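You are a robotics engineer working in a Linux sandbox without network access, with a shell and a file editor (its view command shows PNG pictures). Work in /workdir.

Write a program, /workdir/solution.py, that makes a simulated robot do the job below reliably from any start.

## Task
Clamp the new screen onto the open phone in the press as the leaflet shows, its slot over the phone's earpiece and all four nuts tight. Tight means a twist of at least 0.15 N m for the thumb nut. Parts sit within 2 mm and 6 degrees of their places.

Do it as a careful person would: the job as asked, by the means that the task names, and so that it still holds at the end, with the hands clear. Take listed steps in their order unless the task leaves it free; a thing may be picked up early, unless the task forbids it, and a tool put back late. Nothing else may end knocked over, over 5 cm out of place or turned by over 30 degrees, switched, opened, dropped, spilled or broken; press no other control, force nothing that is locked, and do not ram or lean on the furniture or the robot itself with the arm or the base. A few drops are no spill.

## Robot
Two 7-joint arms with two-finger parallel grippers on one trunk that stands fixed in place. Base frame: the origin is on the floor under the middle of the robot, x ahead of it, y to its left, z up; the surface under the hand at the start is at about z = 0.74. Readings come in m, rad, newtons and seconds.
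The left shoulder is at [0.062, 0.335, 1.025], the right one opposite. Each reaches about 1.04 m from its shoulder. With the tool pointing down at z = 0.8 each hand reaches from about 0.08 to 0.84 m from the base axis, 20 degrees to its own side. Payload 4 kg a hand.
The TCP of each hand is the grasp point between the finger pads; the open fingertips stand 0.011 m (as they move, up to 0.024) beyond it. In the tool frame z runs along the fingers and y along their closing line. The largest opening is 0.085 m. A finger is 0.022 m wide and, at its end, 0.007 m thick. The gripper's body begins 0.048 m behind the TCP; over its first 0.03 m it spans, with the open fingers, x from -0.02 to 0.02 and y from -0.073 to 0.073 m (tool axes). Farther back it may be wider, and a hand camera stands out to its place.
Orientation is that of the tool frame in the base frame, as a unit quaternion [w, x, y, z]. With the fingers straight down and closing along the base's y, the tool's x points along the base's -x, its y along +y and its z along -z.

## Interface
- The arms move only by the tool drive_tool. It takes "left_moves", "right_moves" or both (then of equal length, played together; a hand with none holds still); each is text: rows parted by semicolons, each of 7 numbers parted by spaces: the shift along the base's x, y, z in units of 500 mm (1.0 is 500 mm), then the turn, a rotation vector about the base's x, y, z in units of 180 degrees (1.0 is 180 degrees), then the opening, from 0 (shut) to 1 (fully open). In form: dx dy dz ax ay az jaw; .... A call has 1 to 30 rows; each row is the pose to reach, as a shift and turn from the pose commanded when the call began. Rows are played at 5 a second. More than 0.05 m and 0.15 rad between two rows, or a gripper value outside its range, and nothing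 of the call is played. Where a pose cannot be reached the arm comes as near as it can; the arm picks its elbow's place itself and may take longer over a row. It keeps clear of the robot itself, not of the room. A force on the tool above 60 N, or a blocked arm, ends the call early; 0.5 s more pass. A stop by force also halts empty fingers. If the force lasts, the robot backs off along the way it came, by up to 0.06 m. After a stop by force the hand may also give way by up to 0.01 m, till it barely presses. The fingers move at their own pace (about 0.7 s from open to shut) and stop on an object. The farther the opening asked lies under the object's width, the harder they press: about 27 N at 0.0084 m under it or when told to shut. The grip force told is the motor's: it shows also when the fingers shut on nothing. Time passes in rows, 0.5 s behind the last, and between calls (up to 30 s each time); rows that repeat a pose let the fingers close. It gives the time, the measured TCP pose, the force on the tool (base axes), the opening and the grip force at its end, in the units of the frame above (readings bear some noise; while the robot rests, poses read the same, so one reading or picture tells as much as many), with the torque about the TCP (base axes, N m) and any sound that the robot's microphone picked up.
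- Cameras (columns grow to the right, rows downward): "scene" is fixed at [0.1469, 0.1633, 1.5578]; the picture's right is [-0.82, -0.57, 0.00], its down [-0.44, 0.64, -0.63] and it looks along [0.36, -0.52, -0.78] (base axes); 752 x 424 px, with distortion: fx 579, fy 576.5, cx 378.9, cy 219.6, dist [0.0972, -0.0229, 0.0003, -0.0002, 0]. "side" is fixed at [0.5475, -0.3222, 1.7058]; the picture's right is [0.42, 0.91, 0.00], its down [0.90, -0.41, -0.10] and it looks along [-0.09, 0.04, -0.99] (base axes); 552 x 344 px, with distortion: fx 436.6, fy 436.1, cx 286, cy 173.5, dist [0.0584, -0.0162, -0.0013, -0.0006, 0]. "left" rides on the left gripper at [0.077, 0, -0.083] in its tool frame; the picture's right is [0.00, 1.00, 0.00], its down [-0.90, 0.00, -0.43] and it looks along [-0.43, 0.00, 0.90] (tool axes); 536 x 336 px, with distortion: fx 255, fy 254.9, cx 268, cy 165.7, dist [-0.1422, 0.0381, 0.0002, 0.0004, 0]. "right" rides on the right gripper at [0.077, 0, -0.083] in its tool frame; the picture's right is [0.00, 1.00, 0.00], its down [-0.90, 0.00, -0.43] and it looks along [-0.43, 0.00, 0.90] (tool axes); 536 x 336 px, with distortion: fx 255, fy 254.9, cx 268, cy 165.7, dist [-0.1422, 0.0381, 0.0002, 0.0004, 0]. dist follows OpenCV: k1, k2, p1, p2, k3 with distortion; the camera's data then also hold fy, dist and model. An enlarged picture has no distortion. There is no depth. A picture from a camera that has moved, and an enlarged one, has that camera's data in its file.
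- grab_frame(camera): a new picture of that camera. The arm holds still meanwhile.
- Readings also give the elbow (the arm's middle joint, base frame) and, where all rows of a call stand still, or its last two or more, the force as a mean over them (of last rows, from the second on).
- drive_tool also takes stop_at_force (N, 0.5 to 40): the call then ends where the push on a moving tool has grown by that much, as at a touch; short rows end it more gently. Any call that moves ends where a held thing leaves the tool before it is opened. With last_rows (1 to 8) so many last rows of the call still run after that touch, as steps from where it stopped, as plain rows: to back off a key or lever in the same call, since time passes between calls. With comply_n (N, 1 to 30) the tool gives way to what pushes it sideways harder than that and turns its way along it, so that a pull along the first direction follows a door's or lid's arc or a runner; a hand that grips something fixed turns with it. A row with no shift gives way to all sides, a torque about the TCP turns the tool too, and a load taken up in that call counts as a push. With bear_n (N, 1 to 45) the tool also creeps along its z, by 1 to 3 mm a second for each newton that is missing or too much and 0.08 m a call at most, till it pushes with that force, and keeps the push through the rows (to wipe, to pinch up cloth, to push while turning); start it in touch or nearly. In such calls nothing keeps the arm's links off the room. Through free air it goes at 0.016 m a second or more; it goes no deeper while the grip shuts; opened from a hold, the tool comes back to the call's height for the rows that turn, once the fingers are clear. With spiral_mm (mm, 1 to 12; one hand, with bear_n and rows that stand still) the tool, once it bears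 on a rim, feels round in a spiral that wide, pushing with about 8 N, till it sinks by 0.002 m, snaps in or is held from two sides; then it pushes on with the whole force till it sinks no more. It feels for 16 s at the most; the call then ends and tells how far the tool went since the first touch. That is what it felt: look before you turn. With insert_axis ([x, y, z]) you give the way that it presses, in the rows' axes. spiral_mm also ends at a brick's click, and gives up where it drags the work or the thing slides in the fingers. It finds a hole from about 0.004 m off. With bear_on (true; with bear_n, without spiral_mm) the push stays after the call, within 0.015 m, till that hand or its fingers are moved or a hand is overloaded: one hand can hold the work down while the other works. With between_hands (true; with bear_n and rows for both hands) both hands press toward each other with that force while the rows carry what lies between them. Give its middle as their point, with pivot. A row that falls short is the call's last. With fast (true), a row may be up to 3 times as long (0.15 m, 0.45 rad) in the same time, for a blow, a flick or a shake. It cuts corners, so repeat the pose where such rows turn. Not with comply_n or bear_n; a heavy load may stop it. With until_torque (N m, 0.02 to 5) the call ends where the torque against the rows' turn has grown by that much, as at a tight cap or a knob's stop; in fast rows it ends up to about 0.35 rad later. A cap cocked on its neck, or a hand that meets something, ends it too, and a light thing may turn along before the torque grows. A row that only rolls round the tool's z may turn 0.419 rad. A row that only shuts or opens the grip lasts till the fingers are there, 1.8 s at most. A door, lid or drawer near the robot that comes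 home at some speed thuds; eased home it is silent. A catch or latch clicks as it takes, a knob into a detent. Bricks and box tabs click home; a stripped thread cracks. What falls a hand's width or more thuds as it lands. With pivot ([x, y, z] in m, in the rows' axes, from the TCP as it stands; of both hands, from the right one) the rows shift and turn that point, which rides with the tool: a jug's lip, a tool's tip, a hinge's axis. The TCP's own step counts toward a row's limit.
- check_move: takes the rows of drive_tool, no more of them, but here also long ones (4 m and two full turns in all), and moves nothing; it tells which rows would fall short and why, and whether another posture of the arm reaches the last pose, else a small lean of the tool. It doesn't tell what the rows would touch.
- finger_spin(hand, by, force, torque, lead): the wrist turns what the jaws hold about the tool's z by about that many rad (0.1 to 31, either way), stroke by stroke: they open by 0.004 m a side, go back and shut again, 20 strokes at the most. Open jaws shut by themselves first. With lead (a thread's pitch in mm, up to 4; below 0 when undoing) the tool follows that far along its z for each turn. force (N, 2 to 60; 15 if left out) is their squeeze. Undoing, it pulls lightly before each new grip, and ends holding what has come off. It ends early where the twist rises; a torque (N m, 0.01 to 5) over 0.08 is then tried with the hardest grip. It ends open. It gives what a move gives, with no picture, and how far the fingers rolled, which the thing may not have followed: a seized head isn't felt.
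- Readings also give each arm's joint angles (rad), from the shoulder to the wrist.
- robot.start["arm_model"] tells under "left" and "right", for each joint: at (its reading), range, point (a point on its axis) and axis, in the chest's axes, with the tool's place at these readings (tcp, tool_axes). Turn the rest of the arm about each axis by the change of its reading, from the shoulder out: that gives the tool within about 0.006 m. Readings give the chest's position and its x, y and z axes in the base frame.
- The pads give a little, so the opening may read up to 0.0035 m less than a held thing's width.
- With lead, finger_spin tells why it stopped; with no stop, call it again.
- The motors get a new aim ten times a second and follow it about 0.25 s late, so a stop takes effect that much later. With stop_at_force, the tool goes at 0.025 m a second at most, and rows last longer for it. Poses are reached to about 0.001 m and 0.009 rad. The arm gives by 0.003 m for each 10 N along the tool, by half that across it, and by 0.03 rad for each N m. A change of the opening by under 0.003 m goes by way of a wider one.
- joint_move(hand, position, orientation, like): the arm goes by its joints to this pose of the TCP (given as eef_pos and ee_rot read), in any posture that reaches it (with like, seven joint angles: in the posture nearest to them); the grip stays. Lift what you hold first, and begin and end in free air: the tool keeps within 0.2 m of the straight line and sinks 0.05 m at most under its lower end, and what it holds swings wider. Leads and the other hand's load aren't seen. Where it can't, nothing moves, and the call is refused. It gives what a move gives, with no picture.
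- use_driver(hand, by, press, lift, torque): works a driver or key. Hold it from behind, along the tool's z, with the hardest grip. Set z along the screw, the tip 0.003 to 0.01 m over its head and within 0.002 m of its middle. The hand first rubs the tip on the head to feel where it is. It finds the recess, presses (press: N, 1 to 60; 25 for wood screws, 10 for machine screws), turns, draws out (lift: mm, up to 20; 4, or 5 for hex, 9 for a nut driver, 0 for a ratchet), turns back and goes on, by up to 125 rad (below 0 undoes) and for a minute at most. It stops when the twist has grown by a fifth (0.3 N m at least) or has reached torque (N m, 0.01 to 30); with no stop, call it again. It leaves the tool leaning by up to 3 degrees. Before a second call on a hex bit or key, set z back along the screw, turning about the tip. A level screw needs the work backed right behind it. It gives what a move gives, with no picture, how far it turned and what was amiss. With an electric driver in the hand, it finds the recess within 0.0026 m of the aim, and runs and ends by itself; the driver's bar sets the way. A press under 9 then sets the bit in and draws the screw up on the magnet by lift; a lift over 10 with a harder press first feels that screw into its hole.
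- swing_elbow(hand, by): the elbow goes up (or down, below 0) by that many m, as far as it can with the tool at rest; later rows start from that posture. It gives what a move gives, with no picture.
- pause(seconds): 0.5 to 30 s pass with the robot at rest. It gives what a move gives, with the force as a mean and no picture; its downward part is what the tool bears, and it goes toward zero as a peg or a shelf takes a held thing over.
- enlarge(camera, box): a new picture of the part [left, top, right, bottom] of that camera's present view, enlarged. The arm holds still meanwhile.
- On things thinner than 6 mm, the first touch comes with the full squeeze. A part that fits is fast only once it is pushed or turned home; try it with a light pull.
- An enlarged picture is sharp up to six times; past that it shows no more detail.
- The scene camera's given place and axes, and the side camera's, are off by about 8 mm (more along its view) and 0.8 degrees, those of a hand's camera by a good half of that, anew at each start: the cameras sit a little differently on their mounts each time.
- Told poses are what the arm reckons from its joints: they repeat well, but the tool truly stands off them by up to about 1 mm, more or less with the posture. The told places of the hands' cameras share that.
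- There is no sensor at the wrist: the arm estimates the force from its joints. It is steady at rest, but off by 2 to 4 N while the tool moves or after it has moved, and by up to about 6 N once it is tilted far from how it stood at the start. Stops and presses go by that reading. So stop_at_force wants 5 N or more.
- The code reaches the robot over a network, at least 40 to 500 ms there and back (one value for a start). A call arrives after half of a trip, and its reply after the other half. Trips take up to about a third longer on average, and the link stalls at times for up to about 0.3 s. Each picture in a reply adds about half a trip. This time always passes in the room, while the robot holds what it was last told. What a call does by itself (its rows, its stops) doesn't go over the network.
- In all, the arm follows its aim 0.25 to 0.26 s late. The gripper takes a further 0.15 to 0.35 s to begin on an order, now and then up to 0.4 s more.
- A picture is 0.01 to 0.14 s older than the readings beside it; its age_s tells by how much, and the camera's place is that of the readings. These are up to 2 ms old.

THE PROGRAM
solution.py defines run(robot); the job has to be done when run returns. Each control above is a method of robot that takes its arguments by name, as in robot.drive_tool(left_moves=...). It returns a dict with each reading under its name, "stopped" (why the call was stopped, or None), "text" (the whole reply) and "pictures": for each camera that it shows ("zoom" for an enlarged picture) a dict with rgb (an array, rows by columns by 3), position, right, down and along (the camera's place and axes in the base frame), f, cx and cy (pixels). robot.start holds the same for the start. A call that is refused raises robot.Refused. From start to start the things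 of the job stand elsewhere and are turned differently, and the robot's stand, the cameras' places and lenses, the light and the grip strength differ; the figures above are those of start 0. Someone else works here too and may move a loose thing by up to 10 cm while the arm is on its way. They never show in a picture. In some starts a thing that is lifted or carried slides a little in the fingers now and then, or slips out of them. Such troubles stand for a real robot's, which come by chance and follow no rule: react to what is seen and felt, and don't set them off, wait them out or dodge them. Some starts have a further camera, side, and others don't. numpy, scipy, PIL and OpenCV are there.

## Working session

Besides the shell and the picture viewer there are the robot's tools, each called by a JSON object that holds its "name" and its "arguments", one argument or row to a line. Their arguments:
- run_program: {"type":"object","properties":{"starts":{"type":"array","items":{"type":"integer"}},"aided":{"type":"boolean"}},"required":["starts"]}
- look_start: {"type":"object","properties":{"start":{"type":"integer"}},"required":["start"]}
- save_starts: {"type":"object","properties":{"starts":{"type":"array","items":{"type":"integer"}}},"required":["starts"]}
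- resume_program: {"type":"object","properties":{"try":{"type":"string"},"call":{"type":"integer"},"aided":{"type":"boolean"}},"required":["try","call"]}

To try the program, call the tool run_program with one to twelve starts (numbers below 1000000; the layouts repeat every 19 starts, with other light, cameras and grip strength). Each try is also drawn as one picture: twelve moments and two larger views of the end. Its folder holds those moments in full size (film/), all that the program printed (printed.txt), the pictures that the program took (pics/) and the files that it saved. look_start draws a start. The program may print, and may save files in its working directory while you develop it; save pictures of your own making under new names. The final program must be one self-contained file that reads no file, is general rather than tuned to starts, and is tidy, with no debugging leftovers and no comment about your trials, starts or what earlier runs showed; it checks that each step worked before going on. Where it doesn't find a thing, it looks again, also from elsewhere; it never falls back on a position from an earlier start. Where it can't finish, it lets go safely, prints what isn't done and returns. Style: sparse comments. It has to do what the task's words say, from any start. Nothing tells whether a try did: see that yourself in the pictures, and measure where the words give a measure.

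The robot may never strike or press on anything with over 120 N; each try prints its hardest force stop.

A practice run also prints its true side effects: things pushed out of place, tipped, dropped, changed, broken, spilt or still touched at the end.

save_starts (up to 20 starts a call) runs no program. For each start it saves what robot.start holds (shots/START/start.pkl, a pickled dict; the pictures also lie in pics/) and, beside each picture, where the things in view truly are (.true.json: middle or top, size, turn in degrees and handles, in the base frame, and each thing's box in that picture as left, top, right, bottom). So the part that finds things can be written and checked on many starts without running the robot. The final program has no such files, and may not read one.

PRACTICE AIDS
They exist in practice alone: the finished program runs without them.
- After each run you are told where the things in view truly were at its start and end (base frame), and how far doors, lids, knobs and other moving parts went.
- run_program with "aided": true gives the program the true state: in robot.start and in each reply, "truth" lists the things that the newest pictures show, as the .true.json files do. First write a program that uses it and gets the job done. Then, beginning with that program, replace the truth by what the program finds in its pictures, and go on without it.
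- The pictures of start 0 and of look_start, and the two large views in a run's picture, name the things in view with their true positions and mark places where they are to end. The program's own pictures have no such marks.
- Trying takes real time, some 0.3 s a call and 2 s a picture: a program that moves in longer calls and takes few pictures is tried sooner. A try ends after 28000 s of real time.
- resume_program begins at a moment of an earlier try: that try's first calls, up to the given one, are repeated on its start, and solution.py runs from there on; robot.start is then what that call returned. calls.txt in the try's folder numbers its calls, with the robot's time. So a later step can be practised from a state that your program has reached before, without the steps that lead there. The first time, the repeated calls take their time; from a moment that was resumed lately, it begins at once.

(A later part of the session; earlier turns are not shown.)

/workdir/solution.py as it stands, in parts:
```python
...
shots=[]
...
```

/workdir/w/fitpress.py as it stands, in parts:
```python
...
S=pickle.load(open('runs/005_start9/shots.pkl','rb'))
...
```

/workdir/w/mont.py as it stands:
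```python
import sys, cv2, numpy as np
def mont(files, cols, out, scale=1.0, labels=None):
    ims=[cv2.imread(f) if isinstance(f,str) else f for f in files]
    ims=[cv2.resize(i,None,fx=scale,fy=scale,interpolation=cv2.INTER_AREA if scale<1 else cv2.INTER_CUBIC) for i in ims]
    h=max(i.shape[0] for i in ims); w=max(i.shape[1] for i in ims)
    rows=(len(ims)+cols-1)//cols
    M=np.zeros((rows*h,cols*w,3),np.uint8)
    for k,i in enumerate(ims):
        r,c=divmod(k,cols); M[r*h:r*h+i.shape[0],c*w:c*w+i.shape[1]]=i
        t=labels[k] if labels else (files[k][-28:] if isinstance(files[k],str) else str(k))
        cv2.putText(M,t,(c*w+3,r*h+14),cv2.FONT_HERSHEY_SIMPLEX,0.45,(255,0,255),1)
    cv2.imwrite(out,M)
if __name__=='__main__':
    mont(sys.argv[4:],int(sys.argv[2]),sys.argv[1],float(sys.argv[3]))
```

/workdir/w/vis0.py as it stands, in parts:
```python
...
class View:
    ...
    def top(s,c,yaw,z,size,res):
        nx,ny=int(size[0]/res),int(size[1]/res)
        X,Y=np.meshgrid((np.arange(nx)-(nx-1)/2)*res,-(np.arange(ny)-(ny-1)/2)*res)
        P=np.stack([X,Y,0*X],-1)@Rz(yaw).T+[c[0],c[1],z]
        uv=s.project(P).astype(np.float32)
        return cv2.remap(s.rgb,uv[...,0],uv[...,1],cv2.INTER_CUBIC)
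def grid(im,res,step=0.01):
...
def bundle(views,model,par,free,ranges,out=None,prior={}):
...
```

View /workdir/w/a.png

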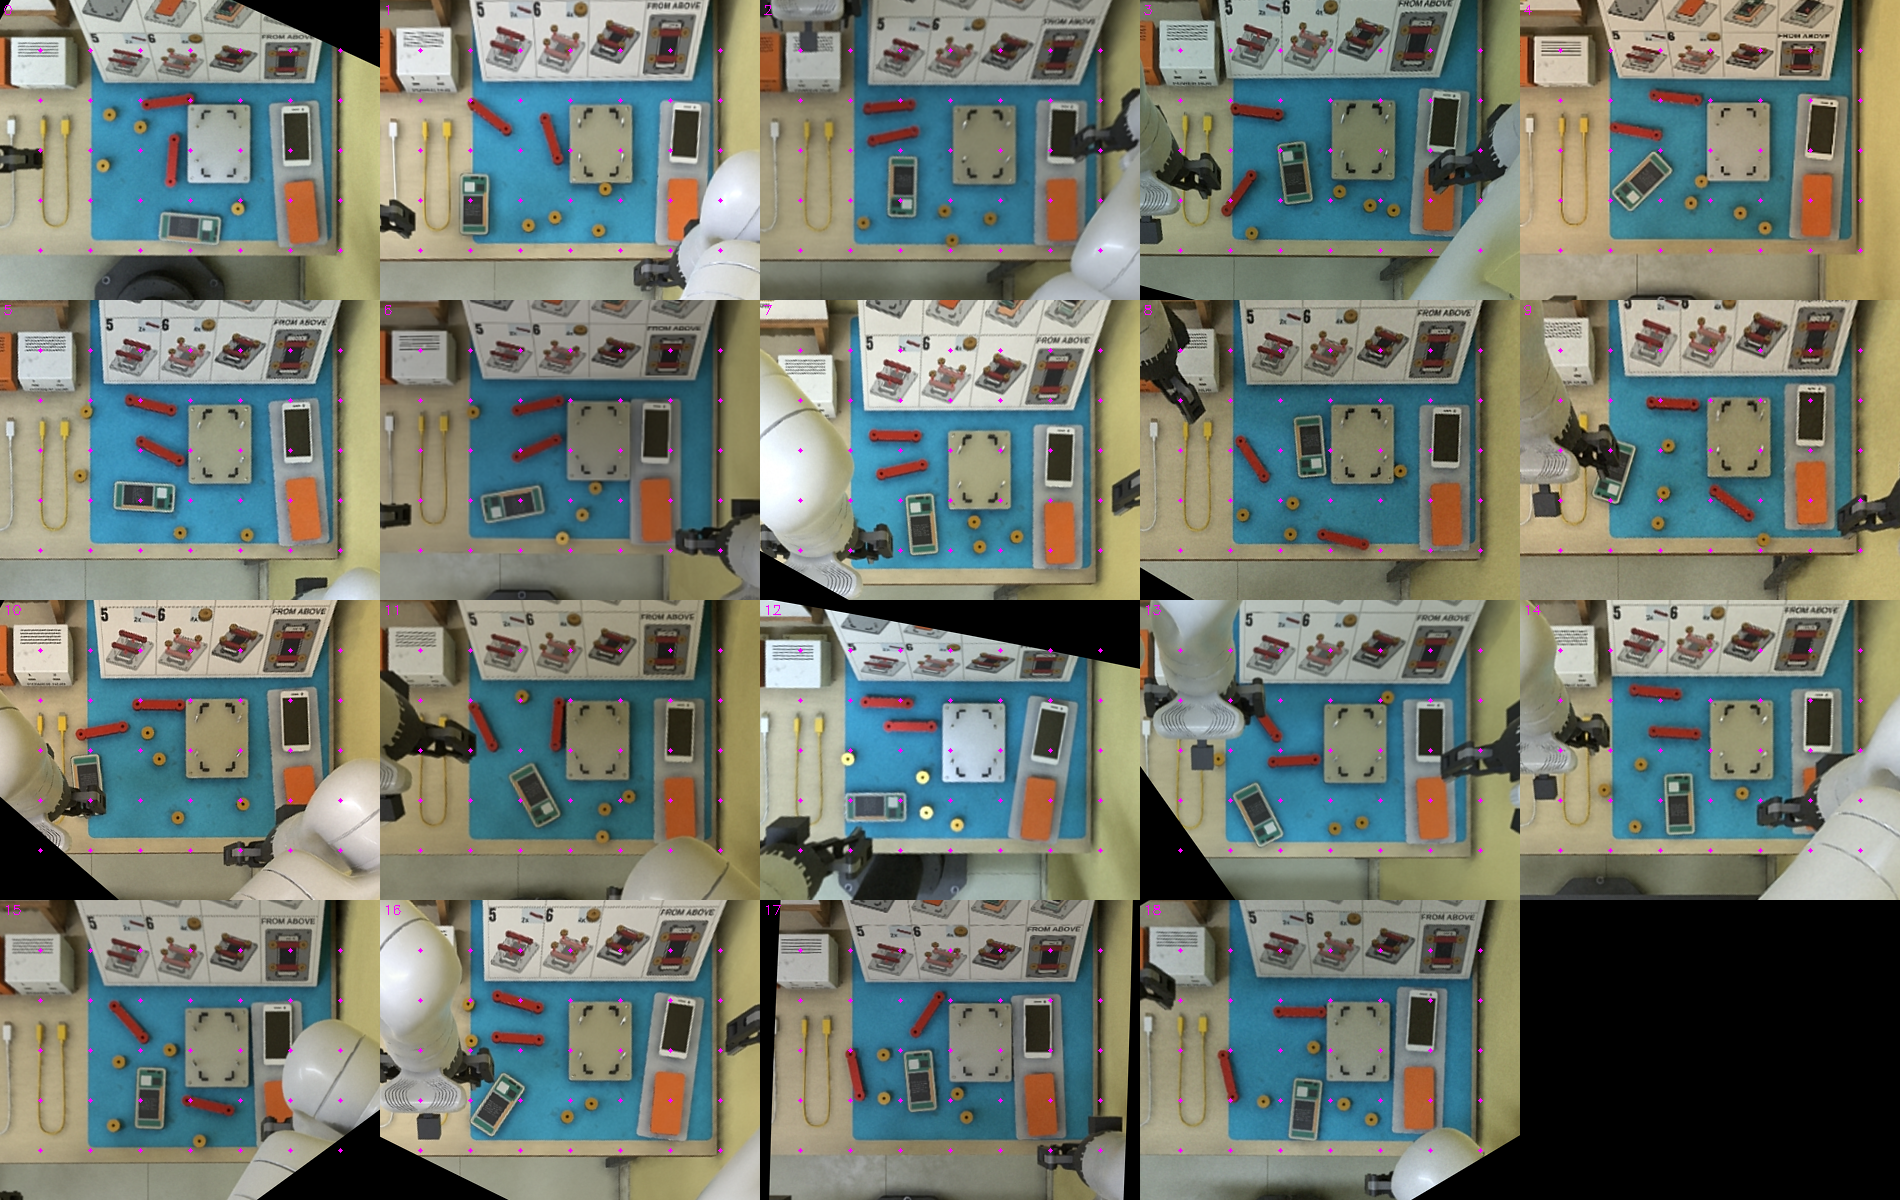

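```bash
cd /workdir; cat > w/base1.py <<'EOF'
import numpy as np, time, pickle, cv2
from scipy.spatial.transform import Rotation as Rot
np.set_printoptions(precision=4,suppress=True,linewidth=200)
DOWN=np.diag([-1.,1,-1])
def rot(v): return cv2.Rodrigues(np.asarray(v,float))[0]
def rv(R): return Rot.from_matrix(R).as_rotvec()
def Rz(a): return rot([0,0,a])
def Ry(a): return rot([0,a,0])
def q2R(q): return Rot.from_quat([q[1],q[2],q[3],q[0]]).as_matrix()
def adv(w): return np.sqrt(0.05715**2-(0.03706-(0.085-w)/2)**2)-0.0435
class Arm:
    def __init__(s,robot,hand,start=None):
        s.r=robot; s.h=hand; s.last=robot.start
        s.p=np.array(robot.start[hand+'_eef_pos']); s.R=q2R(robot.start[hand+'_ee_rot']); s.jaw=min(1,robot.start[hand+'_opening']/0.085)
        s.m={k:np.array(v) for k,v in (start or robot.start)['arm_model'][hand].items()}; s.o=np.array(robot.start['chest position']); s.shots=[]
    def g(s,k): return s.last[s.h+'_'+k]
    def fk(s,q):
        R=np.eye(3); t=s.o.copy(); P=[];A=[]
        for i in range(7):
            a=s.m['axis'][i]/np.linalg.norm(s.m['axis'][i]); p=s.m['point'][i]
            P.append(R@p+t); A.append(R@a); Ri=rot(a*(q[i]-s.m['at'][i])); t=t+R@(p-Ri@p); R=R@Ri
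        return R@s.m['tcp']+t,R@s.m['tool_axes'].T,np.array(P),np.array(A)
    def ik(s,p,R,q3=0.2,q7=None):
        d=p-0.31*R[:,2]-s.o-s.m['point'][1]; hd=np.arctan2(d[1],d[0]); sg=s.m['axis'][0][2]
        yaw=np.arctan2(R[1,1],R[0,1])-np.pi/2
        q=np.array([hd*sg+q3,0.7,q3,1.4,0,1.0,sg*((yaw-hd)%(2*np.pi)-np.pi)])
        for it in range(60):
            pp,RR,P,A=s.fk(q); e=np.r_[p-pp,0.3*rv(R@RR.T)]
            if np.abs(e).max()<1e-5: break
            J=np.r_[np.cross(A,pp-P).T,0.3*A.T]; J[:,2]=0
            dq=J.T@np.linalg.solve(J@J.T+1e-5*np.eye(6),e); q+=dq*min(1,0.3/np.abs(dq).max()); q[3]=max(q[3],0.04)
        return q,np.abs(e).max()
    def jump(s,p,R,q3=0.2):
        p=np.array(p,float); q,e=s.ik(p,R,q3); x,y,z,w=Rot.from_matrix(R).as_quat()
        s.last=s.r.joint_move(hand=s.h,position=p.tolist(),orientation=[w,x,y,z],like=q.tolist()); s.p=p; s.R=R
        s.show('jump like %s'%q.round(2))
    def go(s,p=None,R=None,jaw=None,step=0.045,hold=0,quiet=False,**kw):
        p=s.p if p is None else np.array(p,float); R=s.R if R is None else R
        if jaw is not None: s.jaw=jaw
        d=p-s.p; w=rv(R@s.R.T)
        n=int(max(1,np.ceil(np.linalg.norm(d)/step),np.ceil(np.linalg.norm(w)/0.14)))
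        rows=[np.r_[d*k/n/0.5,w*k/n/np.pi,s.jaw] for k in list(range(1,n+1))+[n]*hold]
        s.last=s.r.drive_tool(**{s.h+'_moves':';'.join(' '.join('%.6f'%v for v in r) for r in rows)},**kw)
        s.p=p; s.R=R
        if s.last['stopped'] or 'bear_n' in kw:
            s.sync()
        if not quiet: s.show()
        return s.last
    def sync(s): s.p=np.array(s.g('eef_pos')); s.R=q2R(s.g('ee_rot'))
    def show(s,tag=''):
        print('t',s.last['t'],'err',((np.array(s.g('eef_pos'))-s.p)*1000).round(1),(1000*rv(q2R(s.g('ee_rot'))@s.R.T)).round(0),'pos',s.g('eef_pos'),'F',s.g('contact_force'),'op',s.g('opening'),s.g('grasp_force'),'q',np.round(s.g('joint angles'),2),s.last['stopped'] or '',tag,s.extra())
    def extra(s):
        return [l for l in s.last['text'].split('\n') if not l.startswith(('left_','right_','t:','chest','right joints','left joints'))] or ''
    def zoom(s,P,half,tag=''):
        p=np.array(s.g('eef_pos')); R=q2R(s.g('ee_rot'))
        c=p+R@[0.077,0,-0.083]; ax=np.array([[0,1,0],[-0.902,0,-0.431],[-0.431,0,0.902]])@R.T
        v=ax@(np.array(P)-c); x,y=v[0]/v[2],v[1]/v[2]; r2=x*x+y*y; k=1-0.1422*r2+0.0381*r2*r2
        u,w=268+255*x*k,165.7+255*y*k; hw=half; hh=half*336/536
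        u=np.clip(u,hw,536-hw); w=np.clip(w,hh,336-hh)
        r=s.r.enlarge(camera=s.h,box=[int(u-hw),int(w-hh),int(u+hw),int(w+hh)])
        s.shots.append((tag,dict(r['pictures']['zoom']),dict(s.last)))
    def frame(s,tag=''):
        r=s.r.grab_frame(camera=s.h); s.shots.append((tag,dict(r['pictures'][s.h]),dict(s.last)))
    def fixed(s,cam,P,half,start,tag=''):
        c=start['pictures'][cam]; v=np.array([c['right'],c['down'],c['along']])@(np.array(P)-c['position'])
        u,w=c['cx']+c['f']*v[0]/v[2],c['cy']+c['f']*v[1]/v[2]
        r=s.r.enlarge(camera=cam,box=[int(u-half),int(w-half*.56),int(u+half),int(w+half*.56)])
        s.shots.append((tag,dict(r['pictures']['zoom']),dict(s.last)))
    def save(s): pickle.dump(s.shots,open('shots.pkl','wb'))
EOF
python3 - <<'EOF'
import sys,pickle; sys.path.insert(0,'/workdir/w')
from base1 import *
class R: pass
r=R(); r.start=pickle.load(open('/workdir/shots/9/start.pkl','rb'))
for h,p in (('right',[0.57,-0.3,0.85]),('left',[0.35,0.45,1.1])):
    a=Arm(r,h); print(a.m['axis'][[0,6]])
    for yaw in (0.3,1.57,3.14,4.71,6.0):
        for q3 in (0,0.4):
            q,e=a.ik(np.array(p),Rz(yaw)@DOWN,q3); print(h,yaw,q,e,a.fk(q)[2][3])
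EOF
```

```text
[[ 0.      0.      1.    ]
 [-0.0009  0.0001  1.    ]]
right 0.3 [ 0.0559  0.6767  0.      1.5577  0.0001  0.9072 -2.8977] 8.486396427698217e-06 [ 0.3231 -0.3206  1.3532]
right 0.3 [ 0.2997  0.6962  0.4     1.5689 -0.3141  0.9406 -2.6386] 9.542425327688605e-07 [ 0.321  -0.2553  1.3464]
right 1.57 [ 0.0559  0.6768  0.      1.5574  0.0001  0.9073 -1.6277] 8.449583182246201e-06 [ 0.3231 -0.3206  1.3531]
right 1.57 [ 0.2996  0.6963  0.4     1.5687 -0.3141  0.9408 -1.3686] 9.525812531425146e-07 [ 0.3211 -0.2553  1.3463]
right 3.14 [ 0.056   0.677   0.      1.5572  0.0001  0.9075 -0.0578] 8.415436594577663e-06 [ 0.3231 -0.3206  1.3531]
right 3.14 [ 0.2997  0.6964  0.4     1.5684 -0.3141  0.9409  0.2013] 9.473656454669278e-07 [ 0.3211 -0.2553  1.3463]
right 4.71 [0.0562 0.6768 0.     1.5575 0.0001 0.9073 1.512 ] 8.454504308308408e-06 [ 0.3231 -0.3206  1.3531]
right 4.71 [ 0.2999  0.6963  0.4     1.5687 -0.3141  0.9408  1.7712] 9.485646270321787e-07 [ 0.321  -0.2553  1.3463]
right 6.0 [0.056  0.6767 0.     1.5577 0.0001 0.9072 2.8022] 8.488024868413824e-06 [ 0.3231 -0.3206  1.3532]
right 6.0 [ 0.2998  0.6962  0.4     1.569  -0.3141  0.9406  3.0613] 9.531019959670291e-07 [ 0.321  -0.2553  1.3464]
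[[ 0.      0.     -1.    ]
 [ 0.0002  0.     -1.    ]]
left 0.3 [-0.396   0.0045  0.      1.682  -0.0001  1.4551 -3.0455] 6.618840586725128e-09 [0.0594 0.3356 1.4459]
left 0.3 [ 0.0044 -0.0069  0.4     1.693   0.0026  1.455  -3.0462] 5.328811614191409e-09 [0.0593 0.3358 1.4459]
left 1.57 [-0.3961  0.0045  0.      1.6821 -0.0001  1.4551  1.9677] 6.623296355812158e-09 [0.0594 0.3356 1.4459]
left 1.57 [ 0.0043 -0.0069  0.4     1.693   0.0026  1.455   1.967 ] 5.334157782144189e-09 [0.0593 0.3358 1.4459]
left 3.14 [-0.396   0.0044  0.      1.6822 -0.0001  1.4551  0.3977] 6.632484117474746e-09 [0.0593 0.3356 1.4459]
left 3.14 [ 0.0044 -0.007   0.4     1.6931  0.0027  1.455   0.3969] 5.340338171677672e-09 [0.0592 0.3358 1.4459]
left 4.71 [-0.3959  0.0044  0.      1.6821 -0.0001  1.4551 -1.1724] 6.6285141819832916e-09 [0.0593 0.3356 1.4459]
left 4.71 [ 0.0045 -0.007   0.4     1.6931  0.0026  1.455  -1.1732] 5.33483590636763e-09 [0.0593 0.3358 1.4459]
left 6.0 [-0.3959  0.0045  0.      1.682  -0.0001  1.4551 -2.4624] 6.620302306359349e-09 [0.0594 0.3356 1.4459]
left 6.0 [ 0.0044 -0.0069  0.4     1.693   0.0026  1.455  -2.4631] 5.328973928797609e-09 [0.0593 0.3358 1.4459]
```

```bash
cd /workdir; cat w/base1.py > solution.py; cat >> solution.py <<'EOF'
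def run(robot):
    a=Arm(robot,'right'); l=Arm(robot,'left')
    l.jump([0.38,0.42,1.1],DOWN@Rz(0.0),0.0) if False else l.go([0.38,0.42,1.1])
    C=np.array([0.571,-0.304,0.754])
    for p,yaw in (([0,0,.085],0.3),([0,0,.085],1.57),([0,0,.085],3.14),([0,0,.085],4.71),([0,0,.17],3.14),([-.05,0.06,.12],3.14),([0.03,-0.06,.12],3.14),([0.05,0,.17],0.3)):
        a.jump(C+p,Rz(yaw)@DOWN,0.3)
        a.zoom(C,190 if p[2]<.1 else 130,'press')
    a.go(hold=2)
    a.jump(C+[0,0,0.06],Rz(3.14)@DOWN,0.3)
    a.go(jaw=0,hold=2)
    a.zoom(a.p-[0,0,0.02],70,'tip0')
    a.go(C+[0,0,0.03])
    a.go(C+[0,0,0.018],stop_at_force=5,step=0.001)
    r=robot.pause(seconds=0.5); a.last=r; a.show('pause')
    for k in range(5):
        a.go(a.p-[0,0,0.0005],hold=2)
    a.go(C+[0,0,0.06])
    for w in (0.03,0.058,0.085):
        a.go(jaw=w/0.085,hold=1); a.frame('jaw'); a.zoom(a.p-[0,0,0.02],150,'tip')
        a.fixed('scene',a.p+[0,0,0.03],60,robot.start,'hand')
    a.jump(C+[0,0,0.12],Rz(1.57)@DOWN,0.3)
    a.fixed('scene',a.p+[0,0,0.1],160,robot.start,'hand')
    a.jump(C+[0,0,0.12],Rz(3.14)@DOWN,0.3)
    a.fixed('scene',a.p+[0,0,0.1],160,robot.start,'hand')
    a.jump([0.505,-0.057,0.83],Rz(np.radians(342))@DOWN,0.3); a.zoom([0.505,-0.057,0.75],150,'phone')
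    a.jump([0.505,-0.057,0.83],Rz(np.radians(162))@DOWN,0.3); a.zoom([0.505,-0.057,0.75],150,'phone')
    a.jump([0.505,-0.057,0.83],Rz(np.radians(72))@DOWN,0.3); a.zoom([0.505,-0.057,0.75],150,'phone')
    a.jump([0.61,-0.447,0.83],Rz(np.radians(178))@DOWN,0.5); a.zoom([0.611,-0.447,0.755],150,'screen')
    a.jump([0.61,-0.447,0.83],Rz(np.radians(270))@DOWN,0.5); a.zoom([0.611,-0.447,0.755],150,'screen')
    a.jump([0.459,-0.447,0.83],Rz(np.radians(270))@DOWN,0.7); a.zoom([0.459,-0.447,0.755],150,'pad')
    a.jump([0.459,-0.447,0.83],Rz(np.radians(180))@DOWN,0.7); a.zoom([0.459,-0.447,0.755],150,'pad')
    a.jump([0.441,-0.291,0.83],Rz(np.radians(234))@DOWN,0.5); a.zoom([0.441,-0.291,0.75],130,'bar')
    a.jump([0.441,-0.291,0.83],Rz(np.radians(144))@DOWN,0.5); a.zoom([0.441,-0.291,0.75],130,'bar')
    a.save()
EOF
```

```text
(no output)
```

{"name": "run_program", "arguments": {
  "starts": [9]
}}

```text
start 9: the program ran to its end; ended at 134 s after 64 calls; force stops 0; side effects: none; picture: runs/006_start9/film.png
truly, at the start (base frame, m): press pad middle [0.459, -0.447, 0.755], turned -88.0 degrees; open phone middle [0.505, -0.057, 0.746], turned 72.0 degrees; new screen middle [0.611, -0.447, 0.754], turned -92.0 degrees; pressure bar middle [0.637, -0.174, 0.748], turned 87.0 degrees; pressure bar middle [0.441, -0.291, 0.748], turned -126.0 degrees; thumb nut middle [0.46, -0.156, 0.749], turned 69.0 degrees; thumb nut middle [0.4, -0.145, 0.749], turned -169.0 degrees; thumb nut middle [0.368, -0.353, 0.747], turned -16.0 degrees; thumb nut middle [0.553, -0.165, 0.749], turned 174.0 degrees; yellow patch lead middle [0.488, 0.025, 0.742]; white patch lead middle [0.489, 0.133, 0.742]; yellow usb plug middle [0.607, 0.003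, 0.744], turned -90.0 degrees; long parts mat middle [0.535, -0.447, 0.747], turned -90.0 degrees; yellow barrel plug middle [0.608, 0.047, 0.745], turned -90.0 degrees; white usb plug middle [0.607, 0.111, 0.744], turned -90.0 degrees; blue patch lead middle [0.488, 0.241, 0.743]
truly, at the end (base frame, m): press pad middle [0.459, -0.447, 0.755], turned -88.0 degrees; open phone middle [0.505, -0.057, 0.746], turned 72.0 degrees; new screen middle [0.611, -0.447, 0.754], turned -92.0 degrees; pressure bar middle [0.637, -0.174, 0.748], turned 87.0 degrees; pressure bar middle [0.441, -0.291, 0.748], turned -126.0 degrees; thumb nut middle [0.46, -0.156, 0.749], turned 69.0 degrees; thumb nut middle [0.4, -0.145, 0.749], turned -169.0 degrees; thumb nut middle [0.368, -0.353, 0.747], turned -16.0 degrees; thumb nut middle [0.553, -0.165, 0.749], turned 174.0 degrees; long parts mat middle [0.535, -0.447, 0.747], turned -90.0 degrees; yellow patch lead middle [0.488, 0.025, 0.742]; leaflet middle [0.791, -0.29, 0.875], turned -90.0 degrees; yellow usb plug middle [0.607, 0.003, 0.744], turned -90.0 degrees; yellow barrel plug middle [0.608, 0.047, 0.745], turned -90.0 degrees; blue patch lead middle [0.488, 0.241, 0.743]; white patch lead middle [0.489, 0.133, 0.742]
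F [-1.1, 0.4, -0.1] op 0.0581 0.0 q [ 0.22  0.74  0.28  1.59 -0.25  0.84  0.16]   
t 71.6 err [ 0.5 -0.9 -0.1] [0. 0. 0.] pos [0.5715, -0.3049, 0.8139] F [-0.7, 0.2, 0.0] op 0.0848 0.0 q [ 0.22  0.74  0.28  1.59 -0.25  0.84  0.16]   
t 77.2 err [0.1 0.  0.5] [ 4. -1.  4.] pos [0.5711, -0.304, 0.8745] F [0.5, 0.3, -1.8] op 0.0848 0.1 q [ 0.24  0.65  0.31  1.54 -0.23  0.99 -1.43]  jump like [ 0.23  0.65  0.3   1.54 -0.22  0.99 -1.44] 
t 82.5 err [-0.3 -0.1  0.1] [-4. -2.  2.] pos [0.5707, -0.3041, 0.8741] F [1.0, 0.3, 0.6] op 0.0848 0.0 q [ 0.22  0.65  0.27  1.54 -0.19  0.98  0.11]  jump like [ 0.23  0.65  0.3   1.54 -0.22  0.99  0.13] 
t 90.0 err [ 0.3 -0.2  0.3] [-2.  0. -1.] pos [0.5053, -0.0572, 0.8303] F [0.0, 0.1, 0.6] op 0.0848 0.1 q [ 0.69  0.73  0.24  1.54 -0.2   0.9   2.44]  jump like [ 0.73  0.74  0.3   1.54 -0.26  0.9   2.49] 
t 99.8 err [ 0.   0.2 -0.2] [2. 2. 3.] pos [0.505, -0.0568, 0.8298] F [-1.3, 1.1, -0.6] op 0.0848 0.1 q [ 0.72  0.74  0.29  1.54 -0.25  0.9  -0.65]  jump like [ 0.73  0.74  0.3   1.54 -0.26  0.9  -0.66] 
t 105.2 err [0.1 0.4 0.1] [ 3. -0.  6.] pos [0.5051, -0.0566, 0.8301] F [0.0, -0.4, -0.8] op 0.0848 0.1 q [ 0.74  0.74  0.33  1.54 -0.28  0.91 -2.2 ]  jump like [ 0.73  0.74  0.3   1.54 -0.26  0.9  -2.23] 
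t 113.8 err [0.3 0.1 0.4] [-2.  0. -3.] pos [0.6103, -0.4469, 0.8304] F [0.5, 1.5, -0.2] op 0.0848 0.0 q [ 0.07  0.84  0.52  1.38 -0.44  1.03  0.49]  jump like [ 0.06  0.84  0.5   1.38 -0.43  1.03  0.49] 
t 119.2 err [0.2 0.1 0.1] [ 0.  0. -6.] pos [0.6102, -0.4469, 0.8301] F [-0.8, 0.6, -0.4] op 0.0848 0.0 q [ 0.04  0.83  0.48  1.38 -0.41  1.02  2.07]  jump like [ 0.06  0.84  0.5   1.38 -0.43  1.03  2.09] 
t 121.4 err [-0.3 -0.1  0.8] [-1. -1.  3.] pos [0.4587, -0.4471, 0.8308] F [0.0, 0.2, -1.6] op 0.0848 0.1 q [ 0.17  0.61  0.66  1.94 -0.53  0.77  2.37]  jump like [ 0.19  0.62  0.7   1.94 -0.56  0.79  2.4 ] 
t 126.8 err [0.2 0.  0.5] [ 4. -0.  4.] pos [0.4592, -0.447, 0.8305] F [-1.0, -0.6, 0.2] op 0.0848 0.1 q [ 0.17  0.61  0.67  1.93 -0.54  0.78  0.81]  jump like [ 0.19  0.62  0.7   1.93 -0.56  0.79  0.83] 
t 128.8 err [-0.5  0.1  0.2] [-4.  3.  0.] pos [0.4405, -0.2909, 0.8302] F [0.0, -0.8, 0.9] op 0.0848 0.0 q [ 0.43  0.52  0.45  2.04 -0.35  0.66  1.19]  jump like [ 0.46  0.53  0.5   2.04 -0.4   0.67  1.24] 
t 134.0 err [-0.2 -0.2 -0.1] [ 2. -1.  4.] pos [0.4408, -0.2912, 0.8299] F [-0.2, -0.5, 0.1] op 0.0848 0.1 q [ 0.46  0.52  0.5   2.04 -0.4   0.67 -0.32]  jump like [ 0.46  0.53  0.5   2.04 -0.4   0.67 -0.33]
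```

```bash
cd /workdir; cat $(ls -d runs/* | tail -1)/printed.txt | cut -c1-260
```

```text
t 6.2 err [ 1.  -1.2 -0.2] [ 0.  0. -2.] pos [0.381, 0.4188, 1.0998] F [0.1, -0.8, -1.4] op 0.0851 0.1 q [-1.29  0.68 -1.87  1.61  0.65  1.73  2.6 ]   
t 9.9 err [-0.2  0.4 -0.1] [-2. -2.  1.] pos [0.5708, -0.3036, 0.8389] F [0.0, 1.2, 0.3] op 0.0851 0.0 q [ 0.25  0.7   0.32  1.58 -0.26  0.9  -2.67]  jump like [ 0.23  0.7   0.3   1.57 -0.25  0.9  -2.69] 
t 14.4 err [ 0.3 -0.3 -0.2] [ 1.  1. -1.] pos [0.5713, -0.3043, 0.8388] F [1.0, 0.2, 0.7] op 0.0851 0.0 q [ 0.23  0.7   0.31  1.57 -0.25  0.91 -1.41]  jump like [ 0.23  0.7   0.3   1.57 -0.25  0.9  -1.42] 
t 19.7 err [-0.2  0.1  0.2] [ 0.  0. -0.] pos [0.5708, -0.3039, 0.8392] F [-1.3, 1.0, -0.4] op 0.0851 0.1 q [ 0.22  0.7   0.28  1.57 -0.22  0.9   0.13]  jump like [ 0.23  0.7   0.3   1.57 -0.25  0.9   0.15] 
t 25.1 err [-0.2 -0.3 -0.3] [-1. -1.  1.] pos [0.5708, -0.3043, 0.8387] F [0.3, -0.8, 0.7] op 0.0851 0.1 q [ 0.23  0.7   0.3   1.58 -0.24  0.9   1.72]  jump like [ 0.23  0.7   0.3   1.57 -0.25  0.9   1.72] 
t 30.6 err [-0.3  0.2 -0.4] [-2. -2. -2.] pos [0.5707, -0.3038, 0.9236] F [0.1, 0.0, -2.0] op 0.0851 0.0 q [ 0.23  0.59  0.3   1.47 -0.18  1.11  0.1 ]  jump like [ 0.23  0.59  0.3   1.47 -0.18  1.11  0.1 ] 
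t 32.0 err [ 0.2  0.1 -0.2] [-4. -4. -2.] pos [0.5212, -0.2439, 0.8738] F [1.2, -1.8, -0.2] op 0.0851 0.0 q [ 0.37  0.56  0.28  1.7  -0.18  0.9  -0.02]  jump like [ 0.38  0.57  0.3   1.69 -0.2   0.91 -0.  ] 
t 33.6 err [ 0.1  0.1 -0.3] [ 0.  0. -2.] pos [0.6011, -0.3639, 0.8737] F [-0.1, 0.9, -0.8] op 0.0851 0.0 q [ 0.11  0.71  0.3   1.42 -0.23  1.05  0.24]  jump like [ 0.11  0.71  0.3   1.41 -0.23  1.05  0.24] 
t 43.0 err [ 0.5 -0.3  0.1] [-4. -3.  1.] pos [0.6215, -0.3043, 0.9241] F [-0.5, -0.3, -1.5] op 0.0851 0.0 q [ 0.23  0.7   0.34  1.26 -0.23  1.21 -2.72]  jump like [ 0.2   0.7   0.3   1.26 -0.2   1.21 -2.74] 
t 44.2 err [ 0.4 -0.3  0.1] [-4. -3.  1.] pos [0.6214, -0.3043, 0.9241] F [-0.9, -0.4, -1.3] op 0.0851 0.1 q [ 0.23  0.7   0.34  1.26 -0.23  1.21 -2.72]   
t 53.3 err [0.4 0.5 0.1] [ 2.  2. -2.] pos [0.5714, -0.3035, 0.8141] F [0.2, 0.6, 1.5] op 0.0851 0.1 q [ 0.22  0.74  0.28  1.59 -0.26  0.85  0.16]  jump like [ 0.23  0.74  0.3   1.59 -0.27  0.84  0.17] 
t 55.8 err [0.4 0.5 0.2] [ 2.  2. -2.] pos [0.5714, -0.3035, 0.8142] F [0.6, 0.7, 1.5] op 0.0 34.0 q [ 0.22  0.74  0.28  1.59 -0.26  0.85  0.16]   
t 56.7 err [-0.2 -0.1  0.1] [ 2.  4. -2.] pos [0.5708, -0.3041, 0.7841] F [-1.0, -1.1, -0.9] op 0.0 33.1 q [ 0.21  0.79  0.27  1.61 -0.27  0.78  0.17]   
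t 59.0 err [0. 0. 0.] [0. 0. 0.] pos [0.571, -0.3036, 0.7779] F [-0.2, 0.8, 1.7] op 0.0 34.2 q [ 0.21  0.8   0.26  1.61 -0.27  0.76  0.18] stopped in row 9 (right hand): the force on the tool changed by as much as was asked; the commanded pose now lies on the 
t 60.0 err [0. 0. 0.] [0. 0. 0.] pos [0.571, -0.3036, 0.7779] F [-0.5, 0.8, 1.3] op 0.0 33.9 q [ 0.21  0.8   0.26  1.61 -0.27  0.76  0.18]  pause 
t 61.2 err [0.  0.  0.5] [0. 0. 0.] pos [0.571, -0.3036, 0.7779] F [-0.7, 0.4, 1.7] op 0.0 33.5 q [ 0.21  0.8   0.26  1.61 -0.27  0.76  0.18]   
t 62.3 err [0. 0. 1.] [0. 0. 0.] pos [0.571, -0.3036, 0.7779] F [0.2, -0.1, 4.0] op 0.0 33.4 q [ 0.21  0.8   0.26  1.61 -0.27  0.76  0.18]   
t 63.5 err [0.  0.  1.5] [0. 0. 0.] pos [0.571, -0.3036, 0.7779] F [0.3, -0.4, 3.8] op 0.0 33.7 q [ 0.21  0.8   0.26  1.61 -0.27  0.76  0.18]   
t 64.7 err [0. 0. 2.] [0. 0. 0.] pos [0.571, -0.3036, 0.7779] F [-1.1, -0.5, 6.2] op 0.0 33.9 q [ 0.21  0.8   0.26  1.62 -0.27  0.76  0.18]   
t 65.8 err [0.  0.  2.5] [0. 0. 0.] pos [0.571, -0.3036, 0.7779] F [-1.1, -0.8, 6.3] op 0.0 33.6 q [ 0.21  0.8   0.26  1.62 -0.27  0.76  0.18]   
t 66.6 err [ 0.   0.3 -0.4] [0. 0. 0.] pos [0.571, -0.3037, 0.8136] F [-0.4, 1.6, 1.4] op 0.0 34.1 q [ 0.22  0.74  0.28  1.59 -0.25  0.84  0.16]   
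t 68.1 err [ 0.5 -0.9 -0.1] [0. 0. 0.] pos [0.5715, -0.3049, 0.8139] F [0.0, -0.4, -1.0] op 0.03 0.1 q [ 0.22  0.74  0.28  1.59 -0.25  0.84  0.16]   
t 69.8 err [ 0.6 -0.9 -0.1] [0. 0. 0.] pos [0.5716, -0.3049, 0.8139] F [-1.1, 0.4, -0.1] op 0.0581 0.0 q [ 0.22  0.74  0.28  1.59 -0.25  0.84  0.16]   
t 71.6 err [ 0.5 -0.9 -0.1] [0. 0. 0.] pos [0.5715, -0.3049, 0.8139] F [-0.7, 0.2, 0.0] op 0.0848 0.0 q [ 0.22  0.74  0.28  1.59 -0.25  0.84  0.16]   
t 77.2 err [0.1 0.  0.5] [ 4. -1.  4.] pos [0.5711, -0.304, 0.8745] F [0.5, 0.3, -1.8] op 0.0848 0.1 q [ 0.24  0.65  0.31  1.54 -0.23  0.99 -1.43]  jump like [ 0.23  0.65  0.3   1.54 -0.22  0.99 -1.44] 
t 82.5 err [-0.3 -0.1  0.1] [-4. -2.  2.] pos [0.5707, -0.3041, 0.8741] F [1.0, 0.3, 0.6] op 0.0848 0.0 q [ 0.22  0.65  0.27  1.54 -0.19  0.98  0.11]  jump like [ 0.23  0.65  0.3   1.54 -0.22  0.99  0.13] 
t 90.0 err [ 0.3 -0.2  0.3] [-2.  0. -1.] pos [0.5053, -0.0572, 0.8303] F [0.0, 0.1, 0.6] op 0.0848 0.1 q [ 0.69  0.73  0.24  1.54 -0.2   0.9   2.44]  jump like [ 0.73  0.74  0.3   1.54 -0.26  0.9   2.49] 
t 99.8 err [ 0.   0.2 -0.2] [2. 2. 3.] pos [0.505, -0.0568, 0.8298] F [-1.3, 1.1, -0.6] op 0.0848 0.1 q [ 0.72  0.74  0.29  1.54 -0.25  0.9  -0.65]  jump like [ 0.73  0.74  0.3   1.54 -0.26  0.9  -0.66] 
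t 105.2 err [0.1 0.4 0.1] [ 3. -0.  6.] pos [0.5051, -0.0566, 0.8301] F [0.0, -0.4, -0.8] op 0.0848 0.1 q [ 0.74  0.74  0.33  1.54 -0.28  0.91 -2.2 ]  jump like [ 0.73  0.74  0.3   1.54 -0.26  0.9  -2.23] 
t 113.8 err [0.3 0.1 0.4] [-2.  0. -3.] pos [0.6103, -0.4469, 0.8304] F [0.5, 1.5, -0.2] op 0.0848 0.0 q [ 0.07  0.84  0.52  1.38 -0.44  1.03  0.49]  jump like [ 0.06  0.84  0.5   1.38 -0.43  1.03  0.49] 
t 119.2 err [0.2 0.1 0.1] [ 0.  0. -6.] pos [0.6102, -0.4469, 0.8301] F [-0.8, 0.6, -0.4] op 0.0848 0.0 q [ 0.04  0.83  0.48  1.38 -0.41  1.02  2.07]  jump like [ 0.06  0.84  0.5   1.38 -0.43  1.03  2.09] 
t 121.4 err [-0.3 -0.1  0.8] [-1. -1.  3.] pos [0.4587, -0.4471, 0.8308] F [0.0, 0.2, -1.6] op 0.0848 0.1 q [ 0.17  0.61  0.66  1.94 -0.53  0.77  2.37]  jump like [ 0.19  0.62  0.7   1.94 -0.56  0.79  2.4 ] 
t 126.8 err [0.2 0.  0.5] [ 4. -0.  4.] pos [0.4592, -0.447, 0.8305] F [-1.0, -0.6, 0.2] op 0.0848 0.1 q [ 0.17  0.61  0.67  1.93 -0.54  0.78  0.81]  jump like [ 0.19  0.62  0.7   1.93 -0.56  0.79  0.83] 
t 128.8 err [-0.5  0.1  0.2] [-4.  3.  0.] pos [0.4405, -0.2909, 0.8302] F [0.0, -0.8, 0.9] op 0.0848 0.0 q [ 0.43  0.52  0.45  2.04 -0.35  0.66  1.19]  jump like [ 0.46  0.53  0.5   2.04 -0.4   0.67  1.24] 
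t 134.0 err [-0.2 -0.2 -0.1] [ 2. -1.  4.] pos [0.4408, -0.2912, 0.8299] F [-0.2, -0.5, 0.1] op 0.0848 0.1 q [ 0.46  0.52  0.5   2.04 -0.4   0.67 -0.32]  jump like [ 0.46  0.53  0.5   2.04 -0.4   0.67 -0.33] 
```

```bash
cd /workdir; python3 - <<'EOF'
src=open('w/fitpress.py').read().split("STUD=0")[0]
exec(src)
par=pickle.load(open('w/presspar.pkl','rb')); par['half']=0.5
S2=pickle.load(open('runs/006_start9/shots.pkl','rb'))
print([(i,s[0]) for i,s in enumerate(S2)])
V=[View(S2[i][1]) for i in range(8)]
STUD=1
F=['x','y','z','yaw']+C+['hx','hy','r','gx','gy','gt','gh','a0','a1','b0','b1','b_guide','b_plate','sx','sy']
bundle(V,model,par,F,[0.001,0.0007,0.0007])
V+=[View(S[i][1]) for i in (2,3,4,5,8,9,10,11,14,15,16,17,25,26)]
bundle(V,model,par,F+['ch','cv','sr'],[0.0007,0.0005])
pickle.dump(par,open('w/presspar2.pkl','wb'))
corr=np.array([par[c] for c in C])
ims=[]
for i,c,yaw,z in ((20,[0.505,-0.057],162,0.749),(21,[0.505,-0.057],162,0.749),(23,[0.611,-0.447],-2,0.755),(25,[0.459,-0.447],2,0.757),(27,[0.441,-0.291],54,0.754),(28,[0.441,-0.291],54,0.754)):
    ims.append(grid(View(S2[i][1],corr,.5).top(c,np.radians(yaw),z,(0.14,0.075),0.00015),0.00015))
mont(ims,2,'w/a.png',1,list('abcdef'))
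mont([S2[i][1]['rgb'][:,:,::-1] for i in (8,10,13,11,18,19)],3,'w/b.png',0.85,list('abcdef'))
EOF
```

```text
[(0, 'press'), (1, 'press'), (2, 'press'), (3, 'press'), (4, 'press'), (5, 'press'), (6, 'press'), (7, 'press'), (8, 'tip0'), (9, 'jaw'), (10, 'tip'), (11, 'hand'), (12, 'jaw'), (13, 'tip'), (14, 'hand'), (15, 'jaw'), (16, 'tip'), (17, 'hand'), (18, 'hand'), (19, 'hand'), (20, 'phone'), (21, 'phone'), (22, 'phone'), (23, 'screen'), (24, 'screen'), (25, 'pad'), (26, 'pad'), (27, 'bar'), (28, 'bar')]
{'guide': (2002, -0.0, 0.21), 'plate': (657, -0.0, 0.2), 'stud': (515, 0.04, 0.3)}
x=571.32 y=-304.34 z=743.57 yaw=-0.14 c0=-0.95 c1=-7.79 c2=13.17 c3=-7.41 c4=3.78 c5=3.59 hx=77.48 hy=61.50 r=5.51 gx=61.67 gy=29.49 gt=5.05 gh=8.67 a0=48.68 a1=61.62 b0=16.47 b1=29.51 b_guide=-0.35 b_plate=0.81 sx=34.21 sy=42.23
{'guide': (2893, 0.02, 0.27), 'plate': (929, -0.02, 0.3), 'stud': (735, 0.06, 0.37)}
x=571.30 y=-304.30 z=746.16 yaw=-0.63 c0=-0.70 c1=-6.43 c2=11.04 c3=-6.07 c4=2.79 c5=3.59 hx=77.68 hy=61.67 r=5.71 gx=61.69 gy=29.53 gt=5.02 gh=8.53 a0=48.66 a1=61.63 b0=16.49 b1=29.49 b_guide=-0.29 b_plate=0.38 sx=34.19 sy=42.24 ch=1.58 cv=1.75 sr=2.89
```

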